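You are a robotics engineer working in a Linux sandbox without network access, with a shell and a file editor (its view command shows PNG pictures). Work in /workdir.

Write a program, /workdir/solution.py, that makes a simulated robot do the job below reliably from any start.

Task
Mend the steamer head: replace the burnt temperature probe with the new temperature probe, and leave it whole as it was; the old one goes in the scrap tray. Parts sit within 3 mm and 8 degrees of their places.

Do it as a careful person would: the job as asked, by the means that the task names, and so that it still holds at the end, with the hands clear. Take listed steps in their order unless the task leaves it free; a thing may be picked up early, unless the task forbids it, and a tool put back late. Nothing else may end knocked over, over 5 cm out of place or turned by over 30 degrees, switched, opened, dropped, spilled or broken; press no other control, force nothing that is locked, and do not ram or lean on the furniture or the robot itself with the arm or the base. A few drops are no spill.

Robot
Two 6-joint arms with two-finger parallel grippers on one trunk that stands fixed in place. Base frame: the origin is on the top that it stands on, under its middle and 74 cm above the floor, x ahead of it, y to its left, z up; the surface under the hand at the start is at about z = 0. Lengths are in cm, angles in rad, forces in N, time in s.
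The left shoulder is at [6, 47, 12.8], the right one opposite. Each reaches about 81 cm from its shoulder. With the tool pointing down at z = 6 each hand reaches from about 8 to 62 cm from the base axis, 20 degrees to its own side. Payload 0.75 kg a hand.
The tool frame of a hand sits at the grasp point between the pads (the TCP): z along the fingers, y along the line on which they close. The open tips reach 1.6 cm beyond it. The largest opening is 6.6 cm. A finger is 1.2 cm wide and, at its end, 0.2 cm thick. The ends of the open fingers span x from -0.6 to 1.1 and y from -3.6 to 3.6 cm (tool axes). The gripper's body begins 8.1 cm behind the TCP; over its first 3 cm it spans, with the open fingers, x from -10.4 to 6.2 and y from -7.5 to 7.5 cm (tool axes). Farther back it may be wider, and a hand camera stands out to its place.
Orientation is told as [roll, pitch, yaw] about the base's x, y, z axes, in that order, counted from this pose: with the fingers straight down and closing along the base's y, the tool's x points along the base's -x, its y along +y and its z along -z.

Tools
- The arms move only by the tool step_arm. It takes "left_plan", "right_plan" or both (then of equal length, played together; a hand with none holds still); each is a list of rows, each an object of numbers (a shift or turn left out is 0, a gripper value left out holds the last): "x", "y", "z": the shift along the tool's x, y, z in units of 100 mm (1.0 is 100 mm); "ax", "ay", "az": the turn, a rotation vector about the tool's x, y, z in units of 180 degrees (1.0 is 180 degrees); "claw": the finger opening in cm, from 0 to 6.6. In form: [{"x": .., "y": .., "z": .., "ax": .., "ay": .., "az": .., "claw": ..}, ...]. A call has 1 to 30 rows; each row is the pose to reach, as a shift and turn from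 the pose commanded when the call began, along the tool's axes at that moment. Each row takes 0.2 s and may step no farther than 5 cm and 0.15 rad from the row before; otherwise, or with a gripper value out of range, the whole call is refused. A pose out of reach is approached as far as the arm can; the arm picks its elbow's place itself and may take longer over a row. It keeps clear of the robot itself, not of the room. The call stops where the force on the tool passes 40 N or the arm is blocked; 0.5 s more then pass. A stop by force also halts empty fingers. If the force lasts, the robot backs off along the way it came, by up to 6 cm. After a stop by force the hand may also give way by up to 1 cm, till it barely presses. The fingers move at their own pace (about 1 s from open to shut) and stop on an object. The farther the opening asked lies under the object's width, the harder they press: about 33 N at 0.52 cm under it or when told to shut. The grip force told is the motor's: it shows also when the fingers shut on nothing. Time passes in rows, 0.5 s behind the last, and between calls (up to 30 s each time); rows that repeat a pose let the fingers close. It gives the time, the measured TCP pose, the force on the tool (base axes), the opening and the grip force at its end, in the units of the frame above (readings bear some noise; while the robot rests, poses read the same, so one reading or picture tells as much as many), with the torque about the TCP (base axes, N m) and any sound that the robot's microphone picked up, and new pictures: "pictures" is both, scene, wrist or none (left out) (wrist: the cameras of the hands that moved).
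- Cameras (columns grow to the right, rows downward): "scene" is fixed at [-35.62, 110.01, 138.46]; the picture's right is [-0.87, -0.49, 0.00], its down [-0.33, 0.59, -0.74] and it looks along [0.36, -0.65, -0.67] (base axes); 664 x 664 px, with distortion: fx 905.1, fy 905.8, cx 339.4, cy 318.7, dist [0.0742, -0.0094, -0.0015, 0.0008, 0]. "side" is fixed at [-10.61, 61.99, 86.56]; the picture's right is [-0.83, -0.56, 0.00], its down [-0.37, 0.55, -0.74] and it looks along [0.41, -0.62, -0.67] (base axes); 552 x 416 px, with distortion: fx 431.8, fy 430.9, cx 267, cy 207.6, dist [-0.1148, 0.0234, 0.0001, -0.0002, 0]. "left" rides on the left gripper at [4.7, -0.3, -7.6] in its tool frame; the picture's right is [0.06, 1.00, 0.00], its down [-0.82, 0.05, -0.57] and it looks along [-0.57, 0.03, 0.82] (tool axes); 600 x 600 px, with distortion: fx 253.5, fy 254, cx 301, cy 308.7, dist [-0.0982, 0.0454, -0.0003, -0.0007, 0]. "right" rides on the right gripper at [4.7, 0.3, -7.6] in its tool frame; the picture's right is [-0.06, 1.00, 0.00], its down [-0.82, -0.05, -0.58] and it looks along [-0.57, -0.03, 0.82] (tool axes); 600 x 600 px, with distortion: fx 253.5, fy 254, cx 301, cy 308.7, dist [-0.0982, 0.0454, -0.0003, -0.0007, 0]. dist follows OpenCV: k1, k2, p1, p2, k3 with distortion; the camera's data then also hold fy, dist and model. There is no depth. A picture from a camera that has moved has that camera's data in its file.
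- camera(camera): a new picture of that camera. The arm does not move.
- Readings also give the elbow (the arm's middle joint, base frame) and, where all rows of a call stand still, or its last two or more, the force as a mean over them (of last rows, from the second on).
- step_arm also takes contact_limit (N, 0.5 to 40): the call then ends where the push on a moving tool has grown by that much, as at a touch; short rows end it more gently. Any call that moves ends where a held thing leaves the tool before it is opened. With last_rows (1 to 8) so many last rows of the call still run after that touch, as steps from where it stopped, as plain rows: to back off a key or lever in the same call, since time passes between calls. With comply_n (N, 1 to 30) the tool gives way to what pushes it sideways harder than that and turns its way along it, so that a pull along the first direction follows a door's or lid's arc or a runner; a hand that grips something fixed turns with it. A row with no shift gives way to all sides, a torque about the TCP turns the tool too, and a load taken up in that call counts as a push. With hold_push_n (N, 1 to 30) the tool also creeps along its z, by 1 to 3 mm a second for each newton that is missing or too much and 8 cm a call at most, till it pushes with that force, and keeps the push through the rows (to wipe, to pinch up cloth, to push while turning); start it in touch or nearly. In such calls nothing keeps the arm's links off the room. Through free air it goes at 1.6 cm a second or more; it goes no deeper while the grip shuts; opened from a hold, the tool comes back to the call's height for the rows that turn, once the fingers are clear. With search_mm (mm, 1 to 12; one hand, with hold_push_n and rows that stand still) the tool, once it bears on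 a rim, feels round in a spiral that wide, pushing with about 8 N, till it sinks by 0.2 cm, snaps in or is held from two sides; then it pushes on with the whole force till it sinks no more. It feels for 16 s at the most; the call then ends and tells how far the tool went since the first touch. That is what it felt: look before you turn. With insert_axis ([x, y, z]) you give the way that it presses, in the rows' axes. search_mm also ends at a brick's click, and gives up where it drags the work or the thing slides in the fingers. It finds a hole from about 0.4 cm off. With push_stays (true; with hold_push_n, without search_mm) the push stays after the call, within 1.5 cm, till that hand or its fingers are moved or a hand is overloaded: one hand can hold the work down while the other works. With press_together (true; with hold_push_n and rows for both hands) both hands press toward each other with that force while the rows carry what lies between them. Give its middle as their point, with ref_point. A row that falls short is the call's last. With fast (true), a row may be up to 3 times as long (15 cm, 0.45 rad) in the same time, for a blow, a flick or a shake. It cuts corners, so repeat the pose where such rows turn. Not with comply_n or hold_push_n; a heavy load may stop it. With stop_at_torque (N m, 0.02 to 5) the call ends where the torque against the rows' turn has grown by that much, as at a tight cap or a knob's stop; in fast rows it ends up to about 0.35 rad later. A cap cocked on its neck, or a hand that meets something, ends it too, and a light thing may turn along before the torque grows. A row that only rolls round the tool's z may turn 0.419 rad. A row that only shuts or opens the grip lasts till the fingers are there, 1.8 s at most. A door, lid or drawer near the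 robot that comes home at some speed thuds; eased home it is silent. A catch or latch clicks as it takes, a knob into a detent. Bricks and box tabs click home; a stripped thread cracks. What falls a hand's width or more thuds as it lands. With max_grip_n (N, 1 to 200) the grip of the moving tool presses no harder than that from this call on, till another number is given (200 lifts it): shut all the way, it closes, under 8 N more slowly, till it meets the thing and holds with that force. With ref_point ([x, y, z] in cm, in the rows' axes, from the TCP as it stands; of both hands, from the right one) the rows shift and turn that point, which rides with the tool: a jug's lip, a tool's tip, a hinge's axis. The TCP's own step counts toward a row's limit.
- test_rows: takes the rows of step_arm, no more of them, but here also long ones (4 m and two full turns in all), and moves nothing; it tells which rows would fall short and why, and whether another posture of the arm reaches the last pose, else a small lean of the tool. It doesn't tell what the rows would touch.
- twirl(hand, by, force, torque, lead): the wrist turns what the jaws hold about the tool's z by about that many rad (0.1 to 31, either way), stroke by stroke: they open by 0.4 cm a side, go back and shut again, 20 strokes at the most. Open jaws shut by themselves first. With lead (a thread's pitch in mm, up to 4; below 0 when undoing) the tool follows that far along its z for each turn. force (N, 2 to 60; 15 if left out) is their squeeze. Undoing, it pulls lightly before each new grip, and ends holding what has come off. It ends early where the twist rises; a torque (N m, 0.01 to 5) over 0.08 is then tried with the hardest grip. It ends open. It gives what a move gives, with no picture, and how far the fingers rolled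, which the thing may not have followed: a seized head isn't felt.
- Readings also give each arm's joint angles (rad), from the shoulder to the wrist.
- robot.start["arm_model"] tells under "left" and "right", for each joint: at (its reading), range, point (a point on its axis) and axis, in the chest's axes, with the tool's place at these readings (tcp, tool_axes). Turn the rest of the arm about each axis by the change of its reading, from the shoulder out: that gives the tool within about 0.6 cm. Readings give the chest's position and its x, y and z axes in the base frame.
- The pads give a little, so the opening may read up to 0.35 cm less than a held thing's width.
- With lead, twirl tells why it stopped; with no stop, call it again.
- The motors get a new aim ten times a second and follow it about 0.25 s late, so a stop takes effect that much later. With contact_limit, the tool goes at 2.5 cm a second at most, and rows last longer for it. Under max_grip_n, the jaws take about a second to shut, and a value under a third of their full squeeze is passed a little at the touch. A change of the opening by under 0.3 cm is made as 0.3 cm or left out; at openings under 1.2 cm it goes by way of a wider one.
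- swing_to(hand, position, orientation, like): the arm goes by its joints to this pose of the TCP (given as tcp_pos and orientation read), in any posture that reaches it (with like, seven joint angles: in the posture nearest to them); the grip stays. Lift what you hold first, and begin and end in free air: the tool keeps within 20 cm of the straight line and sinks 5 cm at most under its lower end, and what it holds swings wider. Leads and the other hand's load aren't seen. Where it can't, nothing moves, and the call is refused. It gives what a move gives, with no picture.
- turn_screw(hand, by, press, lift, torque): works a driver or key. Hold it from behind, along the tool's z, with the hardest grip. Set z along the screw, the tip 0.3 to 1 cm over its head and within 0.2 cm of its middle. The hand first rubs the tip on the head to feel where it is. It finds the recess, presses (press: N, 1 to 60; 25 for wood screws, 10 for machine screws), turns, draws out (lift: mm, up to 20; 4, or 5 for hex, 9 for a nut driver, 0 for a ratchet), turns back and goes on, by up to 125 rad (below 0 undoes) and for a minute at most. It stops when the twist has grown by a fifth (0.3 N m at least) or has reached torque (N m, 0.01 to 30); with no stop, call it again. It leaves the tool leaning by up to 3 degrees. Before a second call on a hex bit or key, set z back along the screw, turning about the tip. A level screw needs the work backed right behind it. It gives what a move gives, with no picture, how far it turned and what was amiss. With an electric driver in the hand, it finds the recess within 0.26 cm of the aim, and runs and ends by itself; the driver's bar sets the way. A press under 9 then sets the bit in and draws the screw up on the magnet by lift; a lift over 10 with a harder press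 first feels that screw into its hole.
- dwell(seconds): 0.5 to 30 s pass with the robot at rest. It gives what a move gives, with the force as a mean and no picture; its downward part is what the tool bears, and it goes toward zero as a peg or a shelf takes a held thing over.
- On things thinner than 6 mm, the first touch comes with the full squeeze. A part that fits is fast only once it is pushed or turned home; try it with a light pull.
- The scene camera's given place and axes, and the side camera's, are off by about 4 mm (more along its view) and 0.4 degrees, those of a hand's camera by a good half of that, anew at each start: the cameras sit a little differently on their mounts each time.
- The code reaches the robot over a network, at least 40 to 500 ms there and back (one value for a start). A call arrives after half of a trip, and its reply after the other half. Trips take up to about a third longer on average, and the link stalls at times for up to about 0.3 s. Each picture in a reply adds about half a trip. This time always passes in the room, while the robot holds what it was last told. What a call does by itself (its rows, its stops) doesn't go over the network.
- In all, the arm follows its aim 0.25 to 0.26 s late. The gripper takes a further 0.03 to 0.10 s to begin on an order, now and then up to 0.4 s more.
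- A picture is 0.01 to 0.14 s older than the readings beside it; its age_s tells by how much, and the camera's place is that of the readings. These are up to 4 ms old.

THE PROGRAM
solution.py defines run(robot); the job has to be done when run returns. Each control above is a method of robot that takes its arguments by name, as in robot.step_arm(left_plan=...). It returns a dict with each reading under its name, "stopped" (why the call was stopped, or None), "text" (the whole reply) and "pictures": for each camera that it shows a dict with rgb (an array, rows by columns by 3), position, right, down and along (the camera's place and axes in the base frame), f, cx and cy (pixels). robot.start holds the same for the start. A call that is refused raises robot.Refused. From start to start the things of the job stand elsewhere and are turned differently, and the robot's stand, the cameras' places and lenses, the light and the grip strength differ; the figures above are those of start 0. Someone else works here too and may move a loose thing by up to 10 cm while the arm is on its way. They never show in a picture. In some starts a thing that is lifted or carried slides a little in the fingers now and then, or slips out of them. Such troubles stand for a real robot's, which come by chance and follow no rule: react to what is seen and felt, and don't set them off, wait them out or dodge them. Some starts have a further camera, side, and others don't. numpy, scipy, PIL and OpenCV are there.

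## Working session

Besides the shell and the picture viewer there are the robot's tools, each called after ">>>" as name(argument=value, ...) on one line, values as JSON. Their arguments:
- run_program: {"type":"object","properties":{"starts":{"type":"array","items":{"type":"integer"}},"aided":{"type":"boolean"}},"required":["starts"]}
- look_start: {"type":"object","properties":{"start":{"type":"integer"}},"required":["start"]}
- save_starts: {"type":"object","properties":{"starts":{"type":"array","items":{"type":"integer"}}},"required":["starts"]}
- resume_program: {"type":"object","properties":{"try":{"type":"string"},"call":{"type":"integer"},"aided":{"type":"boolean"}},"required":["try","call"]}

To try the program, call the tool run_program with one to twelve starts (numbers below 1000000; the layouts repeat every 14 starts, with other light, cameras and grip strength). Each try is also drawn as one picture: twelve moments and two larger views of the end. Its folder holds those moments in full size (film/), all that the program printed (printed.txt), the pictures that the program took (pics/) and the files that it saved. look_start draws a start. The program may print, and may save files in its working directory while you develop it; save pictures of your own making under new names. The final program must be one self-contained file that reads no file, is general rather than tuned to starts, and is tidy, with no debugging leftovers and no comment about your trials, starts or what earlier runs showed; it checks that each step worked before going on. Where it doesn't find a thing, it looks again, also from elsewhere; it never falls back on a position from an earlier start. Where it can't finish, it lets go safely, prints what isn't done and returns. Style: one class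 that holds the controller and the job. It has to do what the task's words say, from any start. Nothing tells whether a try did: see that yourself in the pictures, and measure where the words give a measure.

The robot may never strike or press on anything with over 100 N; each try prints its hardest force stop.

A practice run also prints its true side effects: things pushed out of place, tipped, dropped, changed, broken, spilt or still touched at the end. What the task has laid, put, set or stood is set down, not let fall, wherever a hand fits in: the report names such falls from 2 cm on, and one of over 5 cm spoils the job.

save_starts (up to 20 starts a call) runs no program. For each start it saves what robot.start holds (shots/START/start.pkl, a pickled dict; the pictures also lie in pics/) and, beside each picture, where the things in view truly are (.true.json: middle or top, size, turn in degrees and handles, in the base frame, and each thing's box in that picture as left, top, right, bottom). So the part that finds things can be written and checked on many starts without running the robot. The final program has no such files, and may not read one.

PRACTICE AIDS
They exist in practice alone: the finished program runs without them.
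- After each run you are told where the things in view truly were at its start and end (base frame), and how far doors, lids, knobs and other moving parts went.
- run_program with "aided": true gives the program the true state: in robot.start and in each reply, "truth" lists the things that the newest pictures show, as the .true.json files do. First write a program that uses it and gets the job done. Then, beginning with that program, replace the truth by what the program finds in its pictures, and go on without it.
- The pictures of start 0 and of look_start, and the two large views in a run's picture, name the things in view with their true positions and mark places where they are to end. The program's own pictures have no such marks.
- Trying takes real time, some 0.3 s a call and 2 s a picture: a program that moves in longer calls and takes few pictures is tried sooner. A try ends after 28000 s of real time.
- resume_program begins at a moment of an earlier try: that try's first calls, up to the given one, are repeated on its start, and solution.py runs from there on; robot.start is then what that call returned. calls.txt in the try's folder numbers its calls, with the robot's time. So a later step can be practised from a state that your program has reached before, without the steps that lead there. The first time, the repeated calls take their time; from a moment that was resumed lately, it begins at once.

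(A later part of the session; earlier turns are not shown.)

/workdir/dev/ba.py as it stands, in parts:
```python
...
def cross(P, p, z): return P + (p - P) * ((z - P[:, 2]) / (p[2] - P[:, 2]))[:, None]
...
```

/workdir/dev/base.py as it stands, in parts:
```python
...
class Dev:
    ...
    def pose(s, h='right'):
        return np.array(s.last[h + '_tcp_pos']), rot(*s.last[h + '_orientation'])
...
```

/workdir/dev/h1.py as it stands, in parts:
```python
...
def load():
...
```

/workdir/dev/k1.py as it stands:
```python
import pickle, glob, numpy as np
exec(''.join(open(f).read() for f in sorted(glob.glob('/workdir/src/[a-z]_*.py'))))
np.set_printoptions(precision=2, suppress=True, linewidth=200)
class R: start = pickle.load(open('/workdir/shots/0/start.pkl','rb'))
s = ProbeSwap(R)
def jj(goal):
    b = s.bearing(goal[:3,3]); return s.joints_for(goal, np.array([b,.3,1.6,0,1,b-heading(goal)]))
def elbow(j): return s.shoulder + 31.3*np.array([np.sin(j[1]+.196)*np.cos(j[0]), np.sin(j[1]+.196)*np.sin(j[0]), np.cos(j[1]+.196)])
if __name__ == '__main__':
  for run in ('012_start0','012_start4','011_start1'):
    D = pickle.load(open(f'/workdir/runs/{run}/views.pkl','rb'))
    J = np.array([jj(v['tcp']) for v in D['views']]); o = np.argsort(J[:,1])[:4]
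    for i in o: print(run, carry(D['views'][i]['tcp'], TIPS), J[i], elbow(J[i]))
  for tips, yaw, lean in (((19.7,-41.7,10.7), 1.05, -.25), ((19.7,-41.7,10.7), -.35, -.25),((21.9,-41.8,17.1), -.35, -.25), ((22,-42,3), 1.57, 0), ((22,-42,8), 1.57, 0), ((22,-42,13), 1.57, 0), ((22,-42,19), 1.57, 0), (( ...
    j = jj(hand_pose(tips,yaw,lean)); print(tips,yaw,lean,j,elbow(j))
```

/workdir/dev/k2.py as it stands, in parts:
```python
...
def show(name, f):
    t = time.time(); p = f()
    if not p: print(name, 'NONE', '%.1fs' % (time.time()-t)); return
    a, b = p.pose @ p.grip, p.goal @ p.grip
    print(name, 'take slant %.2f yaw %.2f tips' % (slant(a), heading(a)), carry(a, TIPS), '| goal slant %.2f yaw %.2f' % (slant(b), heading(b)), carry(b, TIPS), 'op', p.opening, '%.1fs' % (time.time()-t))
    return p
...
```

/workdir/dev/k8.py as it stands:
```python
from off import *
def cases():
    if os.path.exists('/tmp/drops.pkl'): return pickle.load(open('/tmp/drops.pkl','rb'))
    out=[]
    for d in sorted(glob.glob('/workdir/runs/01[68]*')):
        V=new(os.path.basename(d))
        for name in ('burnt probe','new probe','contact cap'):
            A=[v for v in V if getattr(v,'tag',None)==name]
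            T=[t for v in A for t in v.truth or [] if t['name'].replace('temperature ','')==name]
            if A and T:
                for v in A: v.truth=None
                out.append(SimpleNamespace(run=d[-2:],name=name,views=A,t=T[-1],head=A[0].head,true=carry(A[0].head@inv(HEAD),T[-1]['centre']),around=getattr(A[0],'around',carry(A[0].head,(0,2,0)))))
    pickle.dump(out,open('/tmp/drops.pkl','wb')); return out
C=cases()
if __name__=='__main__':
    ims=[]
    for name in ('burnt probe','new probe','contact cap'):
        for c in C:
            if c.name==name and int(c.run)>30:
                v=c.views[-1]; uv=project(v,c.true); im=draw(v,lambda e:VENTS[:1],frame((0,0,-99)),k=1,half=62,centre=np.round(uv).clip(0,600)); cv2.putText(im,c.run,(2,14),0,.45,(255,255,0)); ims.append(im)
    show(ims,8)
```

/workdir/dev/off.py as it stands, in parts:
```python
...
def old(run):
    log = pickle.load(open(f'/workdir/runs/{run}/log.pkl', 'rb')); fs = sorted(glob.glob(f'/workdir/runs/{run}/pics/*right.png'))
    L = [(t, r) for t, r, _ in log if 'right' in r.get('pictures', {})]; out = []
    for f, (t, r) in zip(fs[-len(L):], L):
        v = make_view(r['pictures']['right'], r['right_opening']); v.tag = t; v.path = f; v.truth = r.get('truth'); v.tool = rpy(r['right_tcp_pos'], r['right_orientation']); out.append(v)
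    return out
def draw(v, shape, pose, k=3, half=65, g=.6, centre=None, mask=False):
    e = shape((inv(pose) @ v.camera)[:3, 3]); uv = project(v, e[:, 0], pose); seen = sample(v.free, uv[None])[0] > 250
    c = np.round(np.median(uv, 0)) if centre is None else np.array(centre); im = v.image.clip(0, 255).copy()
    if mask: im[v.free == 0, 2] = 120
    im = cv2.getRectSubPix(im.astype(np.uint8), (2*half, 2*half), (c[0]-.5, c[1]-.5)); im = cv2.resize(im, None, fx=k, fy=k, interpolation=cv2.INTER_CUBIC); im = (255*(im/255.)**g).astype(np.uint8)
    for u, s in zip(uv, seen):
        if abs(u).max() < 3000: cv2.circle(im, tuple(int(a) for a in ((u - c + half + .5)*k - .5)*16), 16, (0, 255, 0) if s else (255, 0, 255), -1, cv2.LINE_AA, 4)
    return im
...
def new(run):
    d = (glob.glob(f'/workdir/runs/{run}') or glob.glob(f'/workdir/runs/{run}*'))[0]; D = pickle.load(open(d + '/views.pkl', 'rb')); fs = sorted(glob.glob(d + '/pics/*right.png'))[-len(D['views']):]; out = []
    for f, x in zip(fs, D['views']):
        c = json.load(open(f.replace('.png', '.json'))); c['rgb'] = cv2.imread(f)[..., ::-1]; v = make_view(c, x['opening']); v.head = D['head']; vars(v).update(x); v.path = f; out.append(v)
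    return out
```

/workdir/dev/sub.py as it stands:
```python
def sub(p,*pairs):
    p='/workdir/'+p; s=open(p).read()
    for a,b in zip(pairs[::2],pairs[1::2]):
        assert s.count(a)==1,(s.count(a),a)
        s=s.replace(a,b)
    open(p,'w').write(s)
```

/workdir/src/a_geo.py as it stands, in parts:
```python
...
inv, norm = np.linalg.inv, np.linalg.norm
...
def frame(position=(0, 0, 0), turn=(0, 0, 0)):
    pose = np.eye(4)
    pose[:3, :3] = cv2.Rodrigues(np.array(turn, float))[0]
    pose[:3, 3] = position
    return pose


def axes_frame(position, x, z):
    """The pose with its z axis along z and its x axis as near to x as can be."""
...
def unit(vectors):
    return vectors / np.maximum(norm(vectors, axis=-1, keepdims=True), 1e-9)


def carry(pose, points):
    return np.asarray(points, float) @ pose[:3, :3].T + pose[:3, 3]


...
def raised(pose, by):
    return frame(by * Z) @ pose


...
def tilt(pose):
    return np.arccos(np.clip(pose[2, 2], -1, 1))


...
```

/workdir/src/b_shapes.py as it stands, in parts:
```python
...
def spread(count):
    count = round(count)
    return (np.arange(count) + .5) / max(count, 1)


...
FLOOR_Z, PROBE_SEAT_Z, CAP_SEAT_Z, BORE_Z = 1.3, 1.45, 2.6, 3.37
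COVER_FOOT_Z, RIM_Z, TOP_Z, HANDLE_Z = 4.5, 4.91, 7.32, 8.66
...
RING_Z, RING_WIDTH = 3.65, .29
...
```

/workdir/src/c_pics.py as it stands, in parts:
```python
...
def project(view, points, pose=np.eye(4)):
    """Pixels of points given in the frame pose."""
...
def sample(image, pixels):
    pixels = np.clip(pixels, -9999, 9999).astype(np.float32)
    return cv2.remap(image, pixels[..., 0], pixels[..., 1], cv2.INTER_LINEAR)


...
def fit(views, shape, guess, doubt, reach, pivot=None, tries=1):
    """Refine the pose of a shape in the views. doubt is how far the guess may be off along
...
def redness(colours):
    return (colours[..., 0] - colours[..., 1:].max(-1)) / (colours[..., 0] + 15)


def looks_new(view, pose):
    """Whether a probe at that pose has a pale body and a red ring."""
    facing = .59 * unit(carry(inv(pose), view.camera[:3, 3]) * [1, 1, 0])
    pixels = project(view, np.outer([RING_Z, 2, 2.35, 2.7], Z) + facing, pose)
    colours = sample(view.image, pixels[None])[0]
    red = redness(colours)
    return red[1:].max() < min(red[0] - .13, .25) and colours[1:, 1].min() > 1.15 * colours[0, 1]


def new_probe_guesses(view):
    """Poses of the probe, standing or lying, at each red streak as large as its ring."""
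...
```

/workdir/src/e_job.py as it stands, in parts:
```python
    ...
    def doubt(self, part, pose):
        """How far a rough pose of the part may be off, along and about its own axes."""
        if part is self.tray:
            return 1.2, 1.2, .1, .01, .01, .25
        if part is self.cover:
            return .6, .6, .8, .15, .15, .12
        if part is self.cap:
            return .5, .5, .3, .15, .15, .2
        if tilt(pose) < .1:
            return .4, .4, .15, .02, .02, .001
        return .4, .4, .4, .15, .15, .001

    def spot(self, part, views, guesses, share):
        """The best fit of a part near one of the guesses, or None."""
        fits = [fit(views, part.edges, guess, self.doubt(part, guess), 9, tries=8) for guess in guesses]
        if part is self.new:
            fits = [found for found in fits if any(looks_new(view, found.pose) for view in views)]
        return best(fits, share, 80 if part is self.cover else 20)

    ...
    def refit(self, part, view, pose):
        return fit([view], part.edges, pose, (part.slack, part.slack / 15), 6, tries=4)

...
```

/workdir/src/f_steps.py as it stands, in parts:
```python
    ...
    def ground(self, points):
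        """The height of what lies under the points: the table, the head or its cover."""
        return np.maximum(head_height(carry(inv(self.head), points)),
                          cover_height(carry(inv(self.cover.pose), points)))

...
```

```bash
cd /workdir/dev && cat > r4.py <<'EOF'
from k8 import *
import k1, time
from multiprocessing import Pool
s=k1.s
AXES = np.array([(np.sin(t)*np.cos(a), np.sin(t)*np.sin(a), np.cos(t)) for t in (0,.3,.6,.9,1.2,np.pi/2,1.72) for a in 2*np.pi*spread(1+23*np.sin(t))])
s.old.tint,s.cap.tint,s.new.tint=(.33,.32),(.12,.16),(.15,.3)
DIL=int(os.environ.get('DIL',0))
def off_colour(view, part, feet, axis):
    facing = unit(np.cross(axis, np.cross(view.camera[:3,3]-feet, axis)))[:,None]
    spots = feet[:,None] + np.outer([2,2.5,3.05], axis) + .8*part.width/2*facing
    tints = -np.diff(sample(view.light, project(view, spots)), axis=2)
    return np.median(np.maximum(abs(tints-part.tint)-.1,0).sum(2),1)
def likeness(view, part, feet, axis):
    length = part.profile[-1,1]
    heights = length*np.array([.05,.2,.35,.5,.65,.85]); radii = np.interp(heights, *part.profile[1:-1].T[::-1])[:,None]
    spines = feet[:,None]+heights[:,None]*axis
    ray = unit(spines[:,3:4]-view.camera[:3,3]); side = unit(np.cross(axis,ray)); ahead = np.cross(ray,side); facing=np.cross(axis,side)
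    steep = abs(ray@axis)[...,None]
    outward = np.concatenate([side.repeat(6,1), -side.repeat(6,1), -ahead, ahead],1)
    border = np.concatenate([spines+radii*side, spines-radii*side, feet[:,None]-ahead*steep*radii[0], feet[:,None]+.95*length*axis+ahead*steep*radii[-1]],1)
    inside, outside = (sample(view.light, project(view, border+k*outward)) for k in (-.25,.25))
    if part.name=='new probe':
        contrast = np.minimum(norm(outside-inside,axis=2)/1.7,.3).mean(1)
        ring = sample(view.ring, project(view, feet[:,None]+RING_Z*axis+.59*facing))[:,0]
        contrast += np.minimum(ring,.25)-.2
    else:
        contrast = np.clip((outside-inside).mean(2),-.2,.4).mean(1)-.3*inside.mean(2).std(1)
    return np.nan_to_num(np.maximum(contrast-off_colour(view,part,feet,axis),-.1),nan=0)
def prep(v):
    v.light=np.log(np.where(v.free[...,None]>0, v.image, np.nan)+10).astype(np.float32)
    v.ring=cv2.dilate(cv2.morphologyEx(redness(v.image), cv2.MORPH_TOPHAT, np.ones((11,11))), np.ones((5,5)))
def fallen_guesses(views, part, place, ground, count=10):
    heights = part.profile[-1,1]*np.array([.03,.2,.35,.5,.65,.85])
    radii = np.interp(heights, *part.profile[1:-1].T[::-1])
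    steps = np.arange(-11, 11, .15)
    grid = np.stack(np.broadcast_arrays(steps, steps[:,None], 0),-1) + place*[1,1,0]
    relief = ground(grid.reshape(-1,3)).reshape(grid.shape[:2]).astype(np.float32)
    places = grid[20:-20:2,20:-20:2]; sh=places.shape[:2]; places=places.reshape(-1,3)
    found=[]
    for axis in AXES:
        spines = places[:,None] + (heights-part.middle[2])[:,None]*axis
        under = sample(relief, (spines-grid[0,0])[...,:2]/.15)
        feet = places-part.middle[2]*axis+(under + radii*norm(axis[:2]) - spines[...,2]).max(1)[:,None]*Z
        maps=[likeness(v,part,feet,axis).reshape(sh) for v in views]
        score=sum(m+DIL*cv2.dilate(m,np.ones((3,3))) for m in maps).ravel()/(1+DIL)/len(views)
        found += [(score[i], feet[i], axis) for i in np.argsort(-score)[:10]]
    found.sort(key=lambda x:-x[0]); out=[]
    for sc,foot,axis in found:
        if len(out)<count and all(norm(foot+2*axis-carry(p,2*Z))>.8 or axis@p[:3,2]<.85 for _,p in out):
            out.append((sc,axes_frame(foot, np.cross(Z+.3*Y,axis), axis)))
    return out
def job(i):
    c=C[i]; s.head=c.head; s.cover.pose=c.head@frame((-16.6,2,-COVER_FOOT_Z)); part={'burnt probe':s.old,'new probe':s.new,'contact cap':s.cap}[c.name]
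    out='%s %-5s %3d d%4.1f'%(c.run,c.name[:5],c.t['tilt'],norm((c.true-c.around)[:2])); t=time.time(); V=[c.views[0],c.views[-1]]
    for v in V: prep(v)
    G=fallen_guesses(V,part,c.around,s.ground); mid=(0,.2,2) if part is s.cap else (0,0,2.35); t1=time.time()-t
    F=[fit(V,part.edges,g,(.4,.4,.4,.15,.15,.3 if part is s.cap else .001),9,tries=6) for _,g in G]
    for k,f in enumerate(F):
        f.k=k; f.sc=G[k][0]; f.err=norm(carry(f.pose,mid)-c.true); R=[s.refit(part,v,f.pose) for v in V]; f.sh=[r.share for r in R]
        f.like=[likeness(v,part,r.pose[None,:3,3],r.pose[:3,2])[0] for v,r in zip(V,R)]; f.off=[off_colour(v,part,r.pose[None,:3,3],r.pose[:3,2])[0] for v,r in zip(V,R)]
    T=[f for f in F if f.err<1.3]; W=[f for f in F if f.err>2]; key=lambda f:np.mean(f.sh)+np.mean(f.like)
    def fm(L):
        if not L: return ' '*20+'-'+' '*26
        f=max(L,key=key); return '#%d %.2f sh %.2f %.2f lk %5.2f %5.2f of %.2f t%3.0f'%(f.k,f.sc,*f.sh,*f.like,np.nanmin(f.off),np.degrees(tilt(f.pose)))
    return out+' | '+fm(T)+' X '+fm(W)+' %.0f %.0fs'%(t1,time.time()-t)
if __name__=='__main__':
    import warnings; warnings.simplefilter('ignore')
    with Pool(2) as P:
        for l in sorted(P.map(job,[i for i,c in enumerate(C) if c.name in sys.argv[1]]),key=lambda l:l[3:8]): print(l)
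EOF
DIL=1 python3 r4.py "burnt probe,new probe,contact cap"
```

```text
22 burnt   0 d 5.4 | #2 0.20 sh 0.96 0.90 lk  0.29  0.28 of 0.00 t  0 X #1 0.26 sh 0.43 0.68 lk  0.00  0.33 of 0.00 t 33 3 9s
38 burnt   0 d 0.3 | #1 0.24 sh 0.83 0.94 lk  0.16  0.33 of 0.00 t  0 X #0 0.28 sh 0.50 0.68 lk  0.30  0.27 of 0.00 t 36 2 10s
39 burnt  90 d 3.8 | #2 0.25 sh 0.69 0.62 lk  0.24  0.21 of 0.06 t 53 X                     -                           3 10s
40 burnt  90 d 3.9 | #1 0.31 sh 0.36 0.69 lk  0.36  0.33 of 0.00 t 51 X #6 0.27 sh 0.46 0.61 lk  0.25  0.22 of 0.00 t 14 3 10s
41 burnt   0 d 0.3 | #0 0.17 sh 0.40 0.45 lk  0.00  0.07 of 0.00 t 21 X #6 0.09 sh 0.51 0.58 lk  0.07  0.00 of 0.12 t 46 2 9s
42 burnt  90 d 4.5 | #0 0.28 sh 0.82 0.85 lk  0.20  0.33 of 0.02 t 91 X #8 0.16 sh 0.57 0.54 lk  0.18  0.03 of 0.12 t 17 2 9s
43 burnt  90 d 1.8 | #2 0.18 sh 0.72 0.60 lk  0.12  0.09 of 0.10 t 81 X #9 0.12 sh 0.49 0.45 lk  0.13  0.13 of 0.18 t105 2 10s
44 burnt  90 d15.0 |                     -                           X #6 0.25 sh 0.56 0.43 lk  0.26  0.26 of 0.05 t 67 3 10s
45 burnt   0 d 0.4 | #5 0.19 sh 0.65 0.82 lk  0.17  0.29 of 0.00 t  1 X #0 0.21 sh 0.61 0.46 lk  0.21  0.18 of 0.12 t 46 2 9s
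21 conta  98 d 3.0 | #1 0.23 sh 0.59 0.58 lk  0.11  0.20 of 0.01 t 96 X #0 0.28 sh 0.34 0.25 lk  0.00  0.30 of 0.00 t 37 3 11s
22 conta  58 d 1.9 | #9 0.17 sh 0.53 0.26 lk  0.17  0.06 of 0.00 t107 X #0 0.30 sh 0.32 0.26 lk  0.25  0.26 of 0.00 t 34 2 11s
23 conta   6 d 2.0 | #4 0.15 sh 0.70 0.76 lk  0.13  0.18 of 0.00 t  6 X #8 0.13 sh 0.40 0.32 lk  0.00  0.26 of 0.00 t 66 3 12s
24 conta   6 d 2.0 | #5 0.14 sh 0.58 0.76 lk  0.13  0.30 of 0.02 t  1 X #8 0.14 sh 0.40 0.30 lk  0.00  0.28 of 0.00 t 37 3 12s
25 conta   5 d 1.9 | #1 0.21 sh 0.58 0.72 lk  0.15  0.21 of 0.00 t  1 X #7 0.14 sh 0.37 0.28 lk  0.00  0.28 of 0.00 t 37 2 12s
26 conta   6 d 2.0 | #0 0.22 sh 0.75 0.70 lk  0.14  0.18 of 0.00 t  5 X #3 0.16 sh 0.25 0.36 lk  0.00  0.20 of 0.00 t 30 3 12s
38 conta  98 d 2.0 | #2 0.23 sh 0.70 0.78 lk  0.22  0.19 of 0.00 t 96 X #7 0.18 sh 0.21 0.29 lk  0.13  0.21 of 0.00 t104 3 12s
39 conta  98 d 0.8 | #3 0.22 sh 0.66 0.56 lk  0.21  0.12 of 0.00 t 96 X #1 0.25 sh 0.29 0.28 lk  0.26  0.27 of 0.00 t 45 3 12s
40 conta  61 d 0.5 | #3 0.24 sh 0.67 0.53 lk  0.12  0.27 of 0.00 t 64 X #0 0.26 sh 0.25 0.33 lk  0.00  0.30 of 0.00 t 35 3 12s
41 conta  61 d 0.6 | #0 0.29 sh 0.78 0.70 lk  0.16  0.28 of 0.01 t 61 X #3 0.25 sh 0.27 0.28 lk  0.00  0.19 of 0.00 t 39 2 12s
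42 conta  50 d 0.3 | #9 0.20 sh 0.66 0.71 lk  0.22  0.25 of 0.03 t 49 X #4 0.23 sh 0.32 0.26 lk  0.25  0.19 of 0.00 t 38 2 14s
43 conta  98 d 1.7 | #1 0.22 sh 0.71 0.72 lk  0.15  0.16 of 0.04 t 96 X #8 0.15 sh 0.32 0.32 lk  0.00  0.25 of 0.00 t 65 2 11s
44 conta  98 d 1.6 | #1 0.26 sh 0.72 0.76 lk  0.25  0.18 of 0.00 t 96 X #4 0.23 sh 0.28 0.23 lk  0.27  0.21 of 0.00 t 36 2 11s
45 conta  98 d 1.3 | #3 0.24 sh 0.70 0.59 lk  0.22  0.22 of 0.00 t 97 X #1 0.26 sh 0.23 0.26 lk  0.28  0.29 of 0.00 t 43 2 11s
22 new p   0 d 5.8 | #9 0.26 sh 0.31 0.26 lk  0.07  0.27 of 0.00 t124 X #1 0.28 sh 0.40 0.40 lk  0.30  0.25 of 0.00 t 86 2 10s
38 new p  90 d 1.8 | #1 0.34 sh 0.67 0.76 lk  0.34  0.35 of 0.00 t 95 X #6 0.33 sh 0.35 0.48 lk  0.33  0.33 of 0.00 t 35 2 10s
39 new p  90 d 2.1 | #1 0.28 sh 0.71 0.73 lk  0.30  0.31 of 0.00 t 87 X #2 0.27 sh 0.68 0.72 lk  0.11  0.20 of 0.00 t  9 2 11s
40 new p  90 d 2.6 | #1 0.25 sh 0.68 0.70 lk  0.27  0.32 of 0.00 t 88 X #8 0.21 sh 0.51 0.59 lk  0.18  0.18 of 0.00 t 89 3 10s
41 new p  91 d 3.7 | #0 0.35 sh 0.59 0.77 lk  0.34  0.35 of 0.00 t 93 X                     -                           2 10s
42 new p  90 d 4.4 | #4 0.30 sh 0.69 0.65 lk  0.35  0.35 of 0.00 t101 X #7 0.27 sh 0.52 0.51 lk  0.24  0.13 of 0.11 t 44 2 10s
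43 new p  90 d18.7 |                     -                           X #6 0.20 sh 0.34 0.26 lk  0.23  0.00 of 0.04 t100 2 7s
44 new p  90 d 3.9 | #0 0.32 sh 0.61 0.60 lk  0.31  0.34 of 0.00 t 96 X #2 0.30 sh 0.41 0.46 lk  0.31  0.29 of 0.00 t 59 3 9s
45 new p  90 d 3.3 | #1 0.27 sh 0.72 0.81 lk  0.26  0.30 of 0.00 t100 X #6 0.22 sh 0.39 0.39 lk  0.03 -0.00 of 0.01 t 27 2 10s
```

```bash
cd /workdir/dev && python3 - <<'EOF'
from sub import sub
sub('/workdir/dev/r4.py', """        feet = places-part.middle[2]*axis+(under + radii*norm(axis[:2]) - spines[...,2]).max(1)[:,None]*Z
""", """        needs = under + radii*norm(axis[:2]) - spines[...,2]
        feet = places-part.middle[2]*axis+needs.max(1)[:,None]*Z
        rests = (abs(needs[:,:3].max(1)-needs[:,3:].max(1))<.5) | (axis[2]==1) | (part is s.cap)
""", "/(1+DIL)/len(views)\n", "/(1+DIL)/len(views)-~rests\n")
EOF
cat sub.py; DIL=1 python3 r4.py "burnt probe,new probe"
```

```text
def sub(p,*pairs):
    p='/workdir/'+p; s=open(p).read()
    for a,b in zip(pairs[::2],pairs[1::2]):
        assert s.count(a)==1,(s.count(a),a)
        s=s.replace(a,b)
    open(p,'w').write(s)
22 burnt   0 d 5.4 | #2 0.20 sh 0.96 0.90 lk  0.29  0.28 of 0.00 t  0 X #1 0.26 sh 0.43 0.68 lk  0.00  0.33 of 0.00 t 33 2 9s
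38 burnt   0 d 0.3 | #1 0.24 sh 0.83 0.94 lk  0.16  0.33 of 0.00 t  0 X #0 0.28 sh 0.50 0.68 lk  0.30  0.27 of 0.00 t 36 2 8s
39 burnt  90 d 3.8 | #2 0.25 sh 0.69 0.62 lk  0.24  0.21 of 0.06 t 53 X                     -                           2 9s
40 burnt  90 d 3.9 | #1 0.31 sh 0.36 0.69 lk  0.36  0.33 of 0.00 t 51 X #6 0.27 sh 0.46 0.61 lk  0.25  0.22 of 0.00 t 14 2 9s
41 burnt   0 d 0.3 | #0 0.17 sh 0.40 0.45 lk  0.00  0.07 of 0.00 t 21 X #6 0.09 sh 0.51 0.58 lk  0.07  0.00 of 0.12 t 46 3 10s
42 burnt  90 d 4.5 | #0 0.28 sh 0.82 0.85 lk  0.20  0.33 of 0.02 t 91 X #8 0.16 sh 0.57 0.54 lk  0.18  0.03 of 0.12 t 17 2 10s
43 burnt  90 d 1.8 | #2 0.18 sh 0.72 0.60 lk  0.12  0.09 of 0.10 t 81 X #9 0.12 sh 0.49 0.45 lk  0.13  0.13 of 0.18 t105 2 9s
44 burnt  90 d15.0 |                     -                           X #6 0.25 sh 0.56 0.43 lk  0.26  0.26 of 0.05 t 67 2 9s
45 burnt   0 d 0.4 | #5 0.19 sh 0.65 0.82 lk  0.17  0.29 of 0.00 t  1 X #0 0.21 sh 0.61 0.46 lk  0.21  0.18 of 0.12 t 46 2 10s
22 new p   0 d 5.8 | #9 0.26 sh 0.31 0.26 lk  0.07  0.27 of 0.00 t124 X #1 0.28 sh 0.40 0.40 lk  0.30  0.25 of 0.00 t 86 2 9s
38 new p  90 d 1.8 | #1 0.34 sh 0.67 0.76 lk  0.34  0.35 of 0.00 t 95 X #6 0.33 sh 0.35 0.48 lk  0.33  0.33 of 0.00 t 35 2 10s
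39 new p  90 d 2.1 | #1 0.28 sh 0.71 0.73 lk  0.30  0.31 of 0.00 t 87 X #2 0.27 sh 0.68 0.72 lk  0.11  0.20 of 0.00 t  9 2 9s
40 new p  90 d 2.6 | #1 0.25 sh 0.68 0.70 lk  0.27  0.32 of 0.00 t 88 X #8 0.21 sh 0.51 0.59 lk  0.18  0.18 of 0.00 t 89 2 11s
41 new p  91 d 3.7 | #0 0.35 sh 0.59 0.77 lk  0.34  0.35 of 0.00 t 93 X                     -                           2 10s
42 new p  90 d 4.4 | #4 0.30 sh 0.69 0.65 lk  0.35  0.35 of 0.00 t101 X #7 0.27 sh 0.52 0.51 lk  0.24  0.13 of 0.11 t 44 3 11s
43 new p  90 d18.7 |                     -                           X #6 0.20 sh 0.34 0.26 lk  0.23  0.00 of 0.04 t100 2 7s
44 new p  90 d 3.9 | #0 0.32 sh 0.61 0.60 lk  0.31  0.34 of 0.00 t 96 X #2 0.30 sh 0.41 0.46 lk  0.31  0.29 of 0.00 t 59 2 9s
45 new p  90 d 3.3 | #1 0.27 sh 0.72 0.81 lk  0.26  0.30 of 0.00 t100 X #6 0.22 sh 0.39 0.39 lk  0.03 -0.00 of 0.01 t 27 2 9sTraceback (most recent call last):
  File "<stdin>", line 2, in <module>
  File "/workdir/dev/sub.py", line 2, in sub
    p='/workdir/'+p; s=open(p).read()
                       ~~~~^^^
FileNotFoundError: [Errno 2] No such file or directory: '/workdir//workdir/dev/r4.py'
```

```bash
cd /workdir/dev && python3 - <<'EOF'
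from sub import sub
sub('dev/r4.py', """        feet = places-part.middle[2]*axis+(under + radii*norm(axis[:2]) - spines[...,2]).max(1)[:,None]*Z
""", """        needs = under + radii*norm(axis[:2]) - spines[...,2]
        feet = places-part.middle[2]*axis+needs.max(1)[:,None]*Z
        rests = (abs(needs[:,:3].max(1)-needs[:,3:].max(1))<.5) | (axis[2]==1) | (part is s.cap)
""", "/(1+DIL)/len(views)\n", "/(1+DIL)/len(views)-~rests\n",
"    return out+' | '+fm(T)", """    ims=[draw(v,part.edges,s.refit(part,v,max(L,key=key).pose).pose if L else frame(c.true),k=1.3,half=50) for L in (T,W) for v in V]; cv2.putText(ims[0],c.run+c.name[:3],(2,14),0,.45,(255,255,0)); pickle.dump(ims,open('/tmp/r4_%s%s.pkl'%(c.name[:3],c.run),'wb'))
    return out+' | '+fm(T)""")
EOF
DIL=1 python3 r4.py "burnt probe,new probe"; python3 - <<'EOF'
from off import *
show(sum([pickle.load(open('/tmp/r4_%s.pkl'%k,'rb')) for k in 'bur39 bur40 bur41 bur43 bur44 bur45 new22 new39 new40 new42'.split()],[]),8)
EOF
```

```text
22 burnt   0 d 5.4 | #0 0.29 sh 0.95 0.90 lk  0.29  0.28 of 0.00 t  1 X #1 0.19 sh 0.42 0.69 lk  0.00  0.33 of 0.00 t 33 3 10s
38 burnt   0 d 0.3 | #0 0.24 sh 0.81 0.94 lk  0.16  0.33 of 0.00 t  0 X #1 0.18 sh 0.49 0.55 lk  0.05  0.10 of 0.06 t 43 3 10s
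39 burnt  90 d 3.8 | #2 0.19 sh 0.73 0.71 lk  0.27  0.22 of 0.04 t 25 X #5 0.14 sh 0.53 0.41 lk  0.14  0.14 of 0.18 t104 2 10s
40 burnt  90 d 3.9 | #1 0.29 sh 0.54 0.68 lk  0.36  0.35 of 0.00 t 99 X #3 0.26 sh 0.53 0.57 lk  0.24  0.26 of 0.00 t 15 2 10s
41 burnt   0 d 0.3 | #2 0.07 sh 0.34 0.43 lk -0.10 -0.10 of 0.67 t 20 X #6 0.00 sh 0.50 0.54 lk  0.00  0.00 of 0.12 t 31 3 10s
42 burnt  90 d 4.5 | #0 0.28 sh 0.82 0.85 lk  0.20  0.33 of 0.02 t 91 X #5 0.11 sh 0.55 0.47 lk  0.10  0.11 of 0.14 t 94 2 10s
43 burnt  90 d 1.8 | #0 0.25 sh 0.75 0.62 lk  0.06  0.04 of 0.15 t 88 X #6 0.12 sh 0.52 0.40 lk  0.12  0.15 of 0.18 t106 3 12s
44 burnt  90 d15.0 |                     -                           X #0 0.27 sh 0.52 0.46 lk  0.27  0.25 of 0.05 t 97 2 10s
45 burnt   0 d 0.4 | #2 0.20 sh 0.63 0.83 lk  0.17  0.29 of 0.00 t  2 X #4 0.18 sh 0.51 0.47 lk  0.17  0.17 of 0.12 t 89 2 11s
22 new p   0 d 5.8 |                     -                           X #1 0.28 sh 0.40 0.40 lk  0.30  0.25 of 0.00 t 86 3 11s
38 new p  90 d 1.8 | #1 0.34 sh 0.67 0.76 lk  0.34  0.35 of 0.00 t 95 X #2 0.33 sh 0.35 0.48 lk  0.33  0.33 of 0.00 t 35 2 11s
39 new p  90 d 2.1 | #0 0.30 sh 0.69 0.69 lk  0.28  0.30 of 0.00 t 97 X #7 0.17 sh 0.69 0.67 lk  0.11  0.20 of 0.00 t  9 3 11s
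40 new p  90 d 2.6 | #0 0.32 sh 0.66 0.70 lk  0.28  0.31 of 0.00 t 99 X #4 0.21 sh 0.51 0.50 lk  0.21  0.20 of 0.00 t 98 2 9s
41 new p  91 d 3.7 | #0 0.35 sh 0.59 0.76 lk  0.34  0.35 of 0.00 t 92 X #2 0.31 sh 0.46 0.36 lk  0.33  0.31 of 0.00 t 38 2 11s
42 new p  90 d 4.4 | #0 0.31 sh 0.64 0.64 lk  0.31  0.32 of 0.00 t101 X #2 0.25 sh 0.50 0.49 lk  0.21  0.25 of 0.05 t 77 2 12s
43 new p  90 d18.7 |                     -                           X #7 0.13 sh 0.36 0.37 lk  0.10  0.14 of 0.13 t106 2 8s
44 new p  90 d 3.9 | #0 0.32 sh 0.61 0.60 lk  0.31  0.34 of 0.00 t 96 X #7 0.26 sh 0.56 0.42 lk  0.28  0.26 of 0.01 t 72 3 11s
45 new p  90 d 3.3 | #0 0.27 sh 0.72 0.81 lk  0.26  0.30 of 0.00 t100 X #1 0.22 sh 0.27 0.31 lk  0.00  0.21 of 0.01 t105 3 10s
```

View /tmp/m.png

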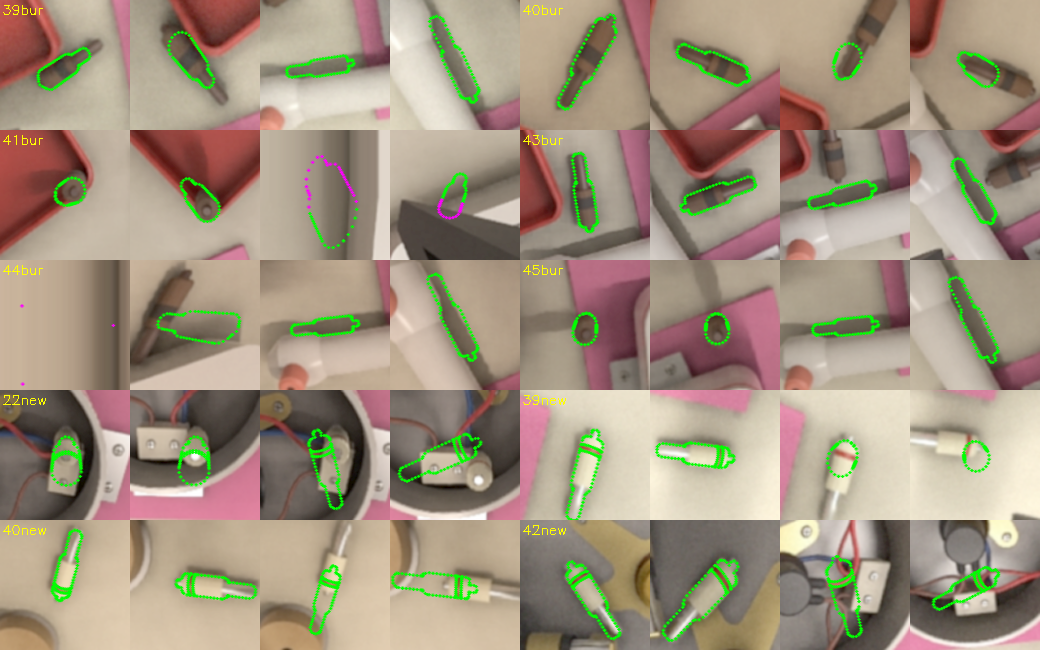

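```bash
cd /workdir/dev && cat > r5.py <<'EOF'
from r4 import *
def tints(view, part, feet, axis):
    facing = unit(np.cross(axis, np.cross(view.camera[:3,3]-feet, axis)))[:,None]
    spots = feet[:,None] + np.outer([2.1,2.55,3], axis) + .8*part.width/2*facing
    return np.median(-np.diff(sample(view.light, project(view, spots)), axis=2),1)
def learn(c,part):
    d=glob.glob('/workdir/runs/01[68]*%s'%c.run)[0]; L=open(d+'/log.txt').read().splitlines(); V=new(os.path.basename(d))
    n=[int(l.split()[0]) for l in L if 'confirm %s ok'%part.name in l][0]; out=[]
    for v in [v for v in V if v.n<=n][-2:]:
        prep(v)
        if part is s.new: f=s.spot(s.new,[v],new_probe_guesses(v),.5)
        else: f=fit([v],part.edges,raised(v.head,PROBE_SEAT_Z if part is s.old else CAP_SEAT_Z),(.12,.008),6,tries=2)
        if f: out.append(tints(v,part,f.pose[None,:3,3],f.pose[:3,2])[0])
    return np.array(out)
def job(i):
    c=C[i]; s.head=c.head; s.cover.pose=c.head@frame((-16.6,2,-COVER_FOOT_Z)); part={'burnt probe':s.old,'new probe':s.new,'contact cap':s.cap}[c.name]
    T0=learn(c,part); part.tint=T0.mean(0)
    out='%s %-5s %3d %s'%(c.run,c.name[:5],c.t['tilt'],part.tint); V=[c.views[0],c.views[-1]]
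    for v in V: prep(v)
    G=fallen_guesses(V,part,c.around,s.ground); mid=(0,.2,2) if part is s.cap else (0,0,2.35)
    F=[fit(V,part.edges,g,(.5,.5,.3,.15,.15,.2) if part is s.cap else (.4,.4,.4,.08,.08,.001),9,tries=8) for _,g in G]
    for k,f in enumerate(F):
        f.k=k; f.err=norm(carry(f.pose,mid)-c.true); R=[s.refit(part,v,f.pose) for v in V]; f.sh=[r.share for r in R]
        f.like=[likeness(v,part,r.pose[None,:3,3],r.pose[:3,2])[0] for v,r in zip(V,R)]; f.off=np.nanmean([tints(v,part,r.pose[None,:3,3],r.pose[:3,2])[0]-part.tint for v,r in zip(V,R)],0)
    T=[f for f in F if f.err<1.3]; W=[f for f in F if f.err>2]; key=lambda f:f.share*f.hits
    def fm(L):
        if not L: return ' '*25+'-'+' '*26
        f=max(L,key=key); return '#%d %3.0f sh %.2f %.2f lk %5.2f %5.2f of %5.2f %5.2f t%3.0f'%(f.k,key(f),*f.sh,*f.like,*f.off,np.degrees(tilt(f.pose)))
    return out+' | '+fm(T)+' X '+fm(W)
if __name__=='__main__':
    import warnings; warnings.simplefilter('ignore')
    with Pool(2) as P:
        for l in sorted(P.map(job,[i for i,c in enumerate(C) if c.name in sys.argv[1]]),key=lambda l:l[3:8]): print(l)
EOF
DIL=1 python3 r5.py "burnt probe,new probe,contact cap"
```

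```text
multiprocessing.pool.RemoteTraceback: 
"""
Traceback (most recent call last):
  File "/workdir/dev/r5.py", line 17, in job
    T0=learn(c,part); part.tint=T0.mean(0)
  File "/workdir/dev/r5.py", line 8, in learn
    n=[int(l.split()[0]) for l in L if 'confirm %s ok'%part.name in l][0]; out=[]
      ~~~~~~~~~~~~~~~~~~~~~~~~~~~~~~~~~~~~~~~~~~~~~~~~~~~~~~~~~~~~~~~~^^^
IndexError: list index out of range
"""

The above exception was the direct cause of the following exception:

Traceback (most recent call last):
  File "/workdir/dev/r5.py", line 33, in <module>
    for l in sorted(P.map(job,[i for i,c in enumerate(C) if c.name in sys.argv[1]]),key=lambda l:l[3:8]): print(l)
                    ~~~~~^^^^^^^^^^^^^^^^^^^^^^^^^^^^^^^^^^^^^^^^^^^^^^^^^^^^^^^^^^
IndexError: list index out of range
```

```bash
cd /workdir/dev && python3 - <<'EOF'
from sub import sub
sub('dev/r5.py', "    T0=learn(c,part); part.tint=T0.mean(0)\n", "    try: part.tint=learn(c,part).mean(0)\n    except IndexError: return c.run+' '+c.name+' skipped'\n")
EOF
DIL=1 python3 r5.py "burnt probe,new probe,contact cap"
```

```text
22 burnt probe skipped
38 burnt   0 [0.29 0.26] | #0  70 sh 0.81 0.94 lk  0.15  0.33 of -0.00 -0.01 t  0 X #1  23 sh 0.45 0.58 lk  0.14  0.18 of -0.11 -0.10 t 42
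39 burnt  90 [0.22 0.29] | #0  34 sh 0.62 0.58 lk  0.32  0.32 of  0.01 -0.09 t101 X #7  27 sh 0.54 0.38 lk  0.24  0.21 of -0.15 -0.09 t 89
40 burnt  90 [0.38 0.3 ] | #0  32 sh 0.53 0.67 lk  0.36  0.35 of -0.09 -0.05 t 98 X #7  25 sh 0.58 0.33 lk  0.17  0.09 of -0.18 -0.03 t 97
41 burnt   0 [0.28 0.24] | #3  19 sh 0.45 0.46 lk -0.10 -0.10 of  0.37 -0.07 t 12 X #1  21 sh 0.43 0.39 lk -0.10 -0.10 of  0.68 -0.12 t104
42 burnt  90 [0.28 0.27] | #0  88 sh 0.83 0.84 lk  0.28  0.35 of -0.09 -0.13 t 90 X #5  34 sh 0.56 0.48 lk  0.17  0.18 of -0.16 -0.07 t101
43 burnt  90 [0.23 0.23] | #2  50 sh 0.75 0.58 lk  0.23  0.17 of -0.01 -0.08 t 95 X #6  31 sh 0.48 0.53 lk  0.26  0.23 of -0.11 -0.07 t 89
44 burnt  90 [0.38 0.29] |                          -                           X #0  29 sh 0.50 0.48 lk  0.22  0.21 of -0.20 -0.05 t 98
45 burnt   0 [0.29 0.24] | #5  47 sh 0.63 0.82 lk  0.17  0.29 of  0.08  0.01 t  2 X #2  29 sh 0.51 0.47 lk  0.24  0.22 of -0.17 -0.03 t 99
21 contact cap skipped
22 contact cap skipped
23 contact cap skipped
24 contact cap skipped
25 contact cap skipped
26 contact cap skipped
38 conta  98 [0.15 0.19] | #2 100 sh 0.69 0.78 lk  0.22  0.18 of -0.05 -0.10 t 96 X #7  14 sh 0.21 0.31 lk  0.13  0.21 of -0.01  0.00 t103
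39 conta  98 [0.1  0.18] | #6  64 sh 0.65 0.55 lk  0.19  0.11 of -0.04 -0.09 t 96 X #4  23 sh 0.32 0.30 lk  0.18  0.15 of -0.01 -0.05 t 46
40 conta  61 [0.2  0.24] | #2  77 sh 0.62 0.57 lk  0.09  0.28 of -0.06 -0.10 t 59 X #9  23 sh 0.37 0.25 lk  0.06 -0.10 of  0.12 -0.12 t 70
41 conta  61 [0.13 0.16] | #0  95 sh 0.61 0.61 lk  0.18  0.28 of -0.01 -0.11 t 66 X #3  20 sh 0.31 0.30 lk  0.18  0.16 of -0.05 -0.05 t 52
42 conta  50 [0.12 0.16] | #8 110 sh 0.66 0.71 lk  0.22  0.26 of -0.06 -0.12 t 49 X #2  22 sh 0.34 0.32 lk  0.00  0.28 of  0.01 -0.06 t 44
43 conta  98 [0.1  0.15] | #1 103 sh 0.71 0.75 lk  0.16  0.17 of -0.04 -0.14 t 96 X #8  23 sh 0.25 0.36 lk  0.00  0.24 of -0.02 -0.09 t 70
44 conta  98 [0.23 0.21] | #2 103 sh 0.72 0.76 lk  0.22  0.18 of -0.06 -0.11 t 96 X #9  19 sh 0.31 0.27 lk  0.19  0.21 of -0.03 -0.07 t 42
45 conta  98 [0.14 0.18] | #0  77 sh 0.70 0.59 lk  0.22  0.21 of -0.07 -0.09 t 97 X #4  24 sh 0.37 0.35 lk  0.13  0.10 of -0.03 -0.08 t 84
22 new p   0 [0.16 0.3 ] | #2  27 sh 0.43 0.37 lk  0.27  0.06 of -0.03 -0.11 t 64 X #7  29 sh 0.54 0.31 lk  0.16  0.13 of -0.04 -0.21 t 99
38 new p  90 [0.17 0.31] | #1  89 sh 0.64 0.77 lk  0.34  0.35 of -0.05 -0.05 t 96 X #2  25 sh 0.36 0.48 lk  0.32  0.33 of -0.02 -0.08 t 35
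39 new p  90 [0.1  0.28] | #0  87 sh 0.71 0.69 lk  0.29  0.30 of -0.04 -0.05 t 94 X #7  20 sh 0.36 0.34 lk -0.05  0.06 of -0.04 -0.10 t 92
40 new p  90 [0.19 0.38] | #0  83 sh 0.69 0.69 lk  0.29  0.30 of -0.05 -0.10 t 95 X #9  40 sh 0.45 0.51 lk  0.17  0.17 of -0.05 -0.13 t 99
41 new p  91 [0.14 0.29] | #0  83 sh 0.60 0.76 lk  0.35  0.35 of -0.04 -0.08 t 93 X #9  40 sh 0.56 0.47 lk  0.12  0.21 of  0.00 -0.17 t 76
42 new p  90 [0.12 0.28] | #0  61 sh 0.65 0.61 lk  0.32  0.33 of -0.03 -0.06 t103 X #2  53 sh 0.58 0.50 lk  0.12  0.18 of  0.11 -0.17 t 77
43 new p  90 [0.15 0.23] |                          -                           X #5  24 sh 0.41 0.40 lk  0.20  0.00 of -0.05 -0.19 t 68
44 new p  90 [0.2  0.33] | #0  67 sh 0.62 0.60 lk  0.31  0.34 of -0.04 -0.06 t 94 X #4  37 sh 0.48 0.45 lk  0.26  0.23 of -0.04 -0.13 t 91
45 new p  90 [0.13 0.32] | #0 105 sh 0.73 0.81 lk  0.26  0.31 of -0.04 -0.09 t100 X #7  22 sh 0.35 0.36 lk  0.00 -0.03 of -0.03 -0.13 t105
```

```bash
cd /workdir && for k in "burnt probe" "contact cap" "new probe"; do echo "== $k"; for f in runs/01[578]_*/log.txt; do grep "confirm $k" $f | sed -E 's/.*(ok|NO) \[([^]]*)\].*/\1 \2/; s/, /,/; s/0\././g; s/ok //' | tr '\n' '|'; echo -n "  "; done; echo; done | fold -w 200
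```

```text
== burnt probe
.67,.61|.92,.89|  .71,.52|.77,.91|  .68,.64|.82,.9|  .72,.57|.78,.83|  .71,.56|.73,.85|  .77,.59|.76,.92|  .69,.55|.7,.91|    .75,.59|.89,.94|  .77,.54|.77,.94|  .77,.48|.74,.91|  .74,.61|.84,.89|  .7
2,.61|.72,.81|  .75,.64|.77,.88|  .72,.63|.78,.91|  .73,.55|.8,.9|  .73,.6|.74,.91|  .71,.58|.81,.92|  .7,.59|  .68,.6|  .77,.55|  .7,.58|  .7,.56|  .73,.6|  .74,.58|  .73,.59|  
== contact cap
.73,.7|.67,.58|.69,.63|.69,.69|  .74,.76|.66,.56|.63,.55|.75,.75|  .67,.67|.65,.54|.65,.57|.69,.67|  .71,.66|.66,.52|  .78,.79|.7,.57|.71,.53|.78,.75|  .76,.74|.66,.54|.66,.51|.76,.75|  .69,.67|.64,.5
4|.68,.61|.72,.65|  .77,.75|NO .11,.23|NO .11,.26|NO .09,.23|NO .11,.21|NO .12,.25|NO .11,.26|NO .09,.25|NO .13,.25|NO .14,.22|  .76,.76|.68,.69|.69,.63|.81,.8|  .72,.79|.67,.62|.62,.58|.72,.76|  .69,
.72|.64,.56|.64,.58|.74,.69|  .69,.73|.53,.43|.68,.67|.75,.72|  .73,.67|.66,.6|.68,.6|.76,.69|  .74,.82|.67,.58|.68,.67|.8,.8|  .77,.78|.66,.58|.64,.62|.78,.79|  .75,.78|.65,.57|.66,.6|.76,.76|  .73,.
76|.66,.56|.63,.56|.67,.74|  .76,.77|.7,.59|.69,.62|.77,.74|  .75,.74|.66,.62|.71,.78|  .74,.72|.67,.55|.66,.61|  .68,.71|.65,.6|.63,.62|  .78,.79|.62,.6|.73,.8|  .75,.75|.75,.76|.76,.75|  .75,.82|.69
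,.66|.68,.66|  .75,.76|.68,.62|.67,.58|  .76,.74|.68,.49|.69,.6|  
== new probe
.64,.65|.63,.66|  .64,.66|.67,.74|  .59,.64|.62,.69|  .65,.64|NO .02,.02|.68,.58|.67,.6|.74,.62|.71,.63|.71,.68|.72,.63|.72,.62|.72,.65|.75,.65|  .67,.68|.67,.7|  .59,.66|.7,.68|  .71,.64|.64,.69|    
.67,.74|.69,.75|  .58,.54|.71,.7|  .55,.69|.68,.71|  .73,.76|.68,.75|  NO .29,.28|.68,.6|NO .66,.66|NO .0,.02|NO .31,.28|NO .21,.37|NO .2,.29|NO .36,.35|NO .26,.33|NO .28,.23|.66,.68|  .61,.66|.71,.72
|  .68,.65|.75,.73|  .62,.71|.68,.69|  .67,.67|.68,.73|  .58,.64|.7,.71|  .65,.65|  .56,.62|  .66,.65|  .65,.64|  .74,.73|  .58,.63|  .62,.63|  NO .27,.14|.72,.76|  
```

```bash
cd /workdir && python3 - <<'EOF'
import sys; sys.path.insert(0,'dev')
from sub import sub
sub('src/c_pics.py', "np.outer([RING_Z, 2, 2.35, 2.7], Z)", "np.outer([RING_Z, 2.35, 2.7, 3.05], Z)", "colours[1:, 1].min() > 1.15 * colours[0, 1]", "colours[1:, 1].min() > colours[0, 1]")
sub('src/e_job.py', "return .4, .4, .4, .15, .15, .001", "return .4, .4, .4, .08, .08, .001")
EOF
cd dev; cat > r6.py <<'EOF'
from r4 import *
def job(i):
    c=C[i]; s.head=c.head; part=s.new; V=[c.views[0],c.views[-1]]; out='%s %3d'%(c.run,c.t['tilt']); t=time.time()
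    for v in c.views:
        G=list(new_probe_guesses(v)); f=s.spot(part,[v],G,.4)
        out+=' | %2d '%len(G)+('sh %.2f h %3.0f err %4.1f t%3.0f'%(f.share,f.hits,norm(carry(f.pose,(0,0,2.35))-c.true),np.degrees(tilt(f.pose))) if f else ' '*14+'-'+' '*12)
    return out+' %.0fs'%(time.time()-t)
if __name__=='__main__':
    with Pool(2) as P:
        for l in P.map(job,[i for i,c in enumerate(C) if c.name=='new probe']): print(l)
EOF
python3 r6.py
```

```text
22   0 | 11               -             |  8               -             3s
38  90 |  7 sh 0.75 h  73 err  2.4 t 88 | 18 sh 0.75 h  69 err  2.1 t 92 |  6 sh 0.69 h  62 err  1.6 t 89 6s
39  90 |  8 sh 0.74 h  68 err  0.4 t 95 | 15 sh 0.73 h  69 err  0.4 t 94 |  5 sh 0.73 h  66 err  0.3 t 92 6s
40  90 | 11 sh 0.69 h  63 err  0.6 t 95 | 10 sh 0.69 h  63 err  0.4 t 93 |  5 sh 0.76 h  70 err  0.3 t 93 5s
41  91 | 16 sh 0.70 h  66 err  2.8 t 90 |  8 sh 0.69 h  63 err  2.9 t 90 | 13 sh 0.75 h  67 err  1.8 t 88 7s
42  90 | 11 sh 0.71 h  66 err  0.6 t 96 | 20 sh 0.76 h  70 err  0.5 t 95 | 21 sh 0.68 h  62 err  0.3 t 94 11s
43  90 |  5               -             | 20 sh 0.81 h  75 err  0.3 t 94 | 25               -             10s
44  90 |  9 sh 0.67 h  63 err  1.5 t 92 | 13 sh 0.65 h  59 err  0.2 t 93 | 11 sh 0.63 h  59 err  1.6 t 92 7s
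45  90 | 16 sh 0.72 h  66 err  0.4 t 95 | 20 sh 0.73 h  66 err  0.3 t 95 |  5 sh 0.83 h  75 err  0.6 t 96 8s
```

```bash
cd /workdir && python3 - <<'EOF'
import json,glob,collections
d=collections.defaultdict(list)
for f in sorted(glob.glob('shots/*/pics/*scene*.true.json')+glob.glob('shots/*/*scene*.true.json')):
    T=json.load(open(f)); T=T if isinstance(T,list) else T.get('things',T)
    for t in T: d[t['name']].append(t)
import numpy as np
for k,v in d.items():
    c=np.array([t.get('centre') or t.get('top') for t in v]); print(k,len(v),c.min(0),c.max(0),v[0].get('size'))
EOF
```

```text
new temperature probe 20 [18.4 -4.6  2.4] [46.  10.1  2.4] [1.2, 1.2, 4.7]
head cover 20 [ 31.6 -20.7   6.7] [ 31.6 -20.7   6.7] [19.8, 13.2, 4.4]
head scrap 20 [ 21.7 -46.4   0.4] [ 32.9 -41.6   0.4] [10.4, 7.9]
machine base 20 [35.1 45.   2.3] [35.1 45.   2.3] [28.4, 19.6, 4.6]
steamer head leaflet 18 [ 54.1 -32.4  13.3] [59.1 -9.3 13.3] [42.0, 19.3, 26.5]
scrap tray 20 [ 21.7 -46.4   1.1] [ 32.9 -41.6   1.1] [11.0, 8.5, 2.2]
wiring chart 20 [63.5 45.  13.3] [63.5 45.  13.3] [42.0, 19.3, 26.5]
red lead 20 [36.9 24.5  0.3] [36.9 24.6  0.3] None
red plug 40 [28.  22.4  0.7] [28.  26.6  0.7] [1.3, 1.3, 4.6]
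green plug 36 [28.  13.9  0.7] [28.  18.1  0.7] [1.3, 1.3, 4.6]
green lead 20 [36.9 16.   0.3] [36.9 16.   0.3] None
probe holder 1 [38.2  2.8  1.2] [38.2  2.8  1.2] [5.4, 5.4, 2.4]
```

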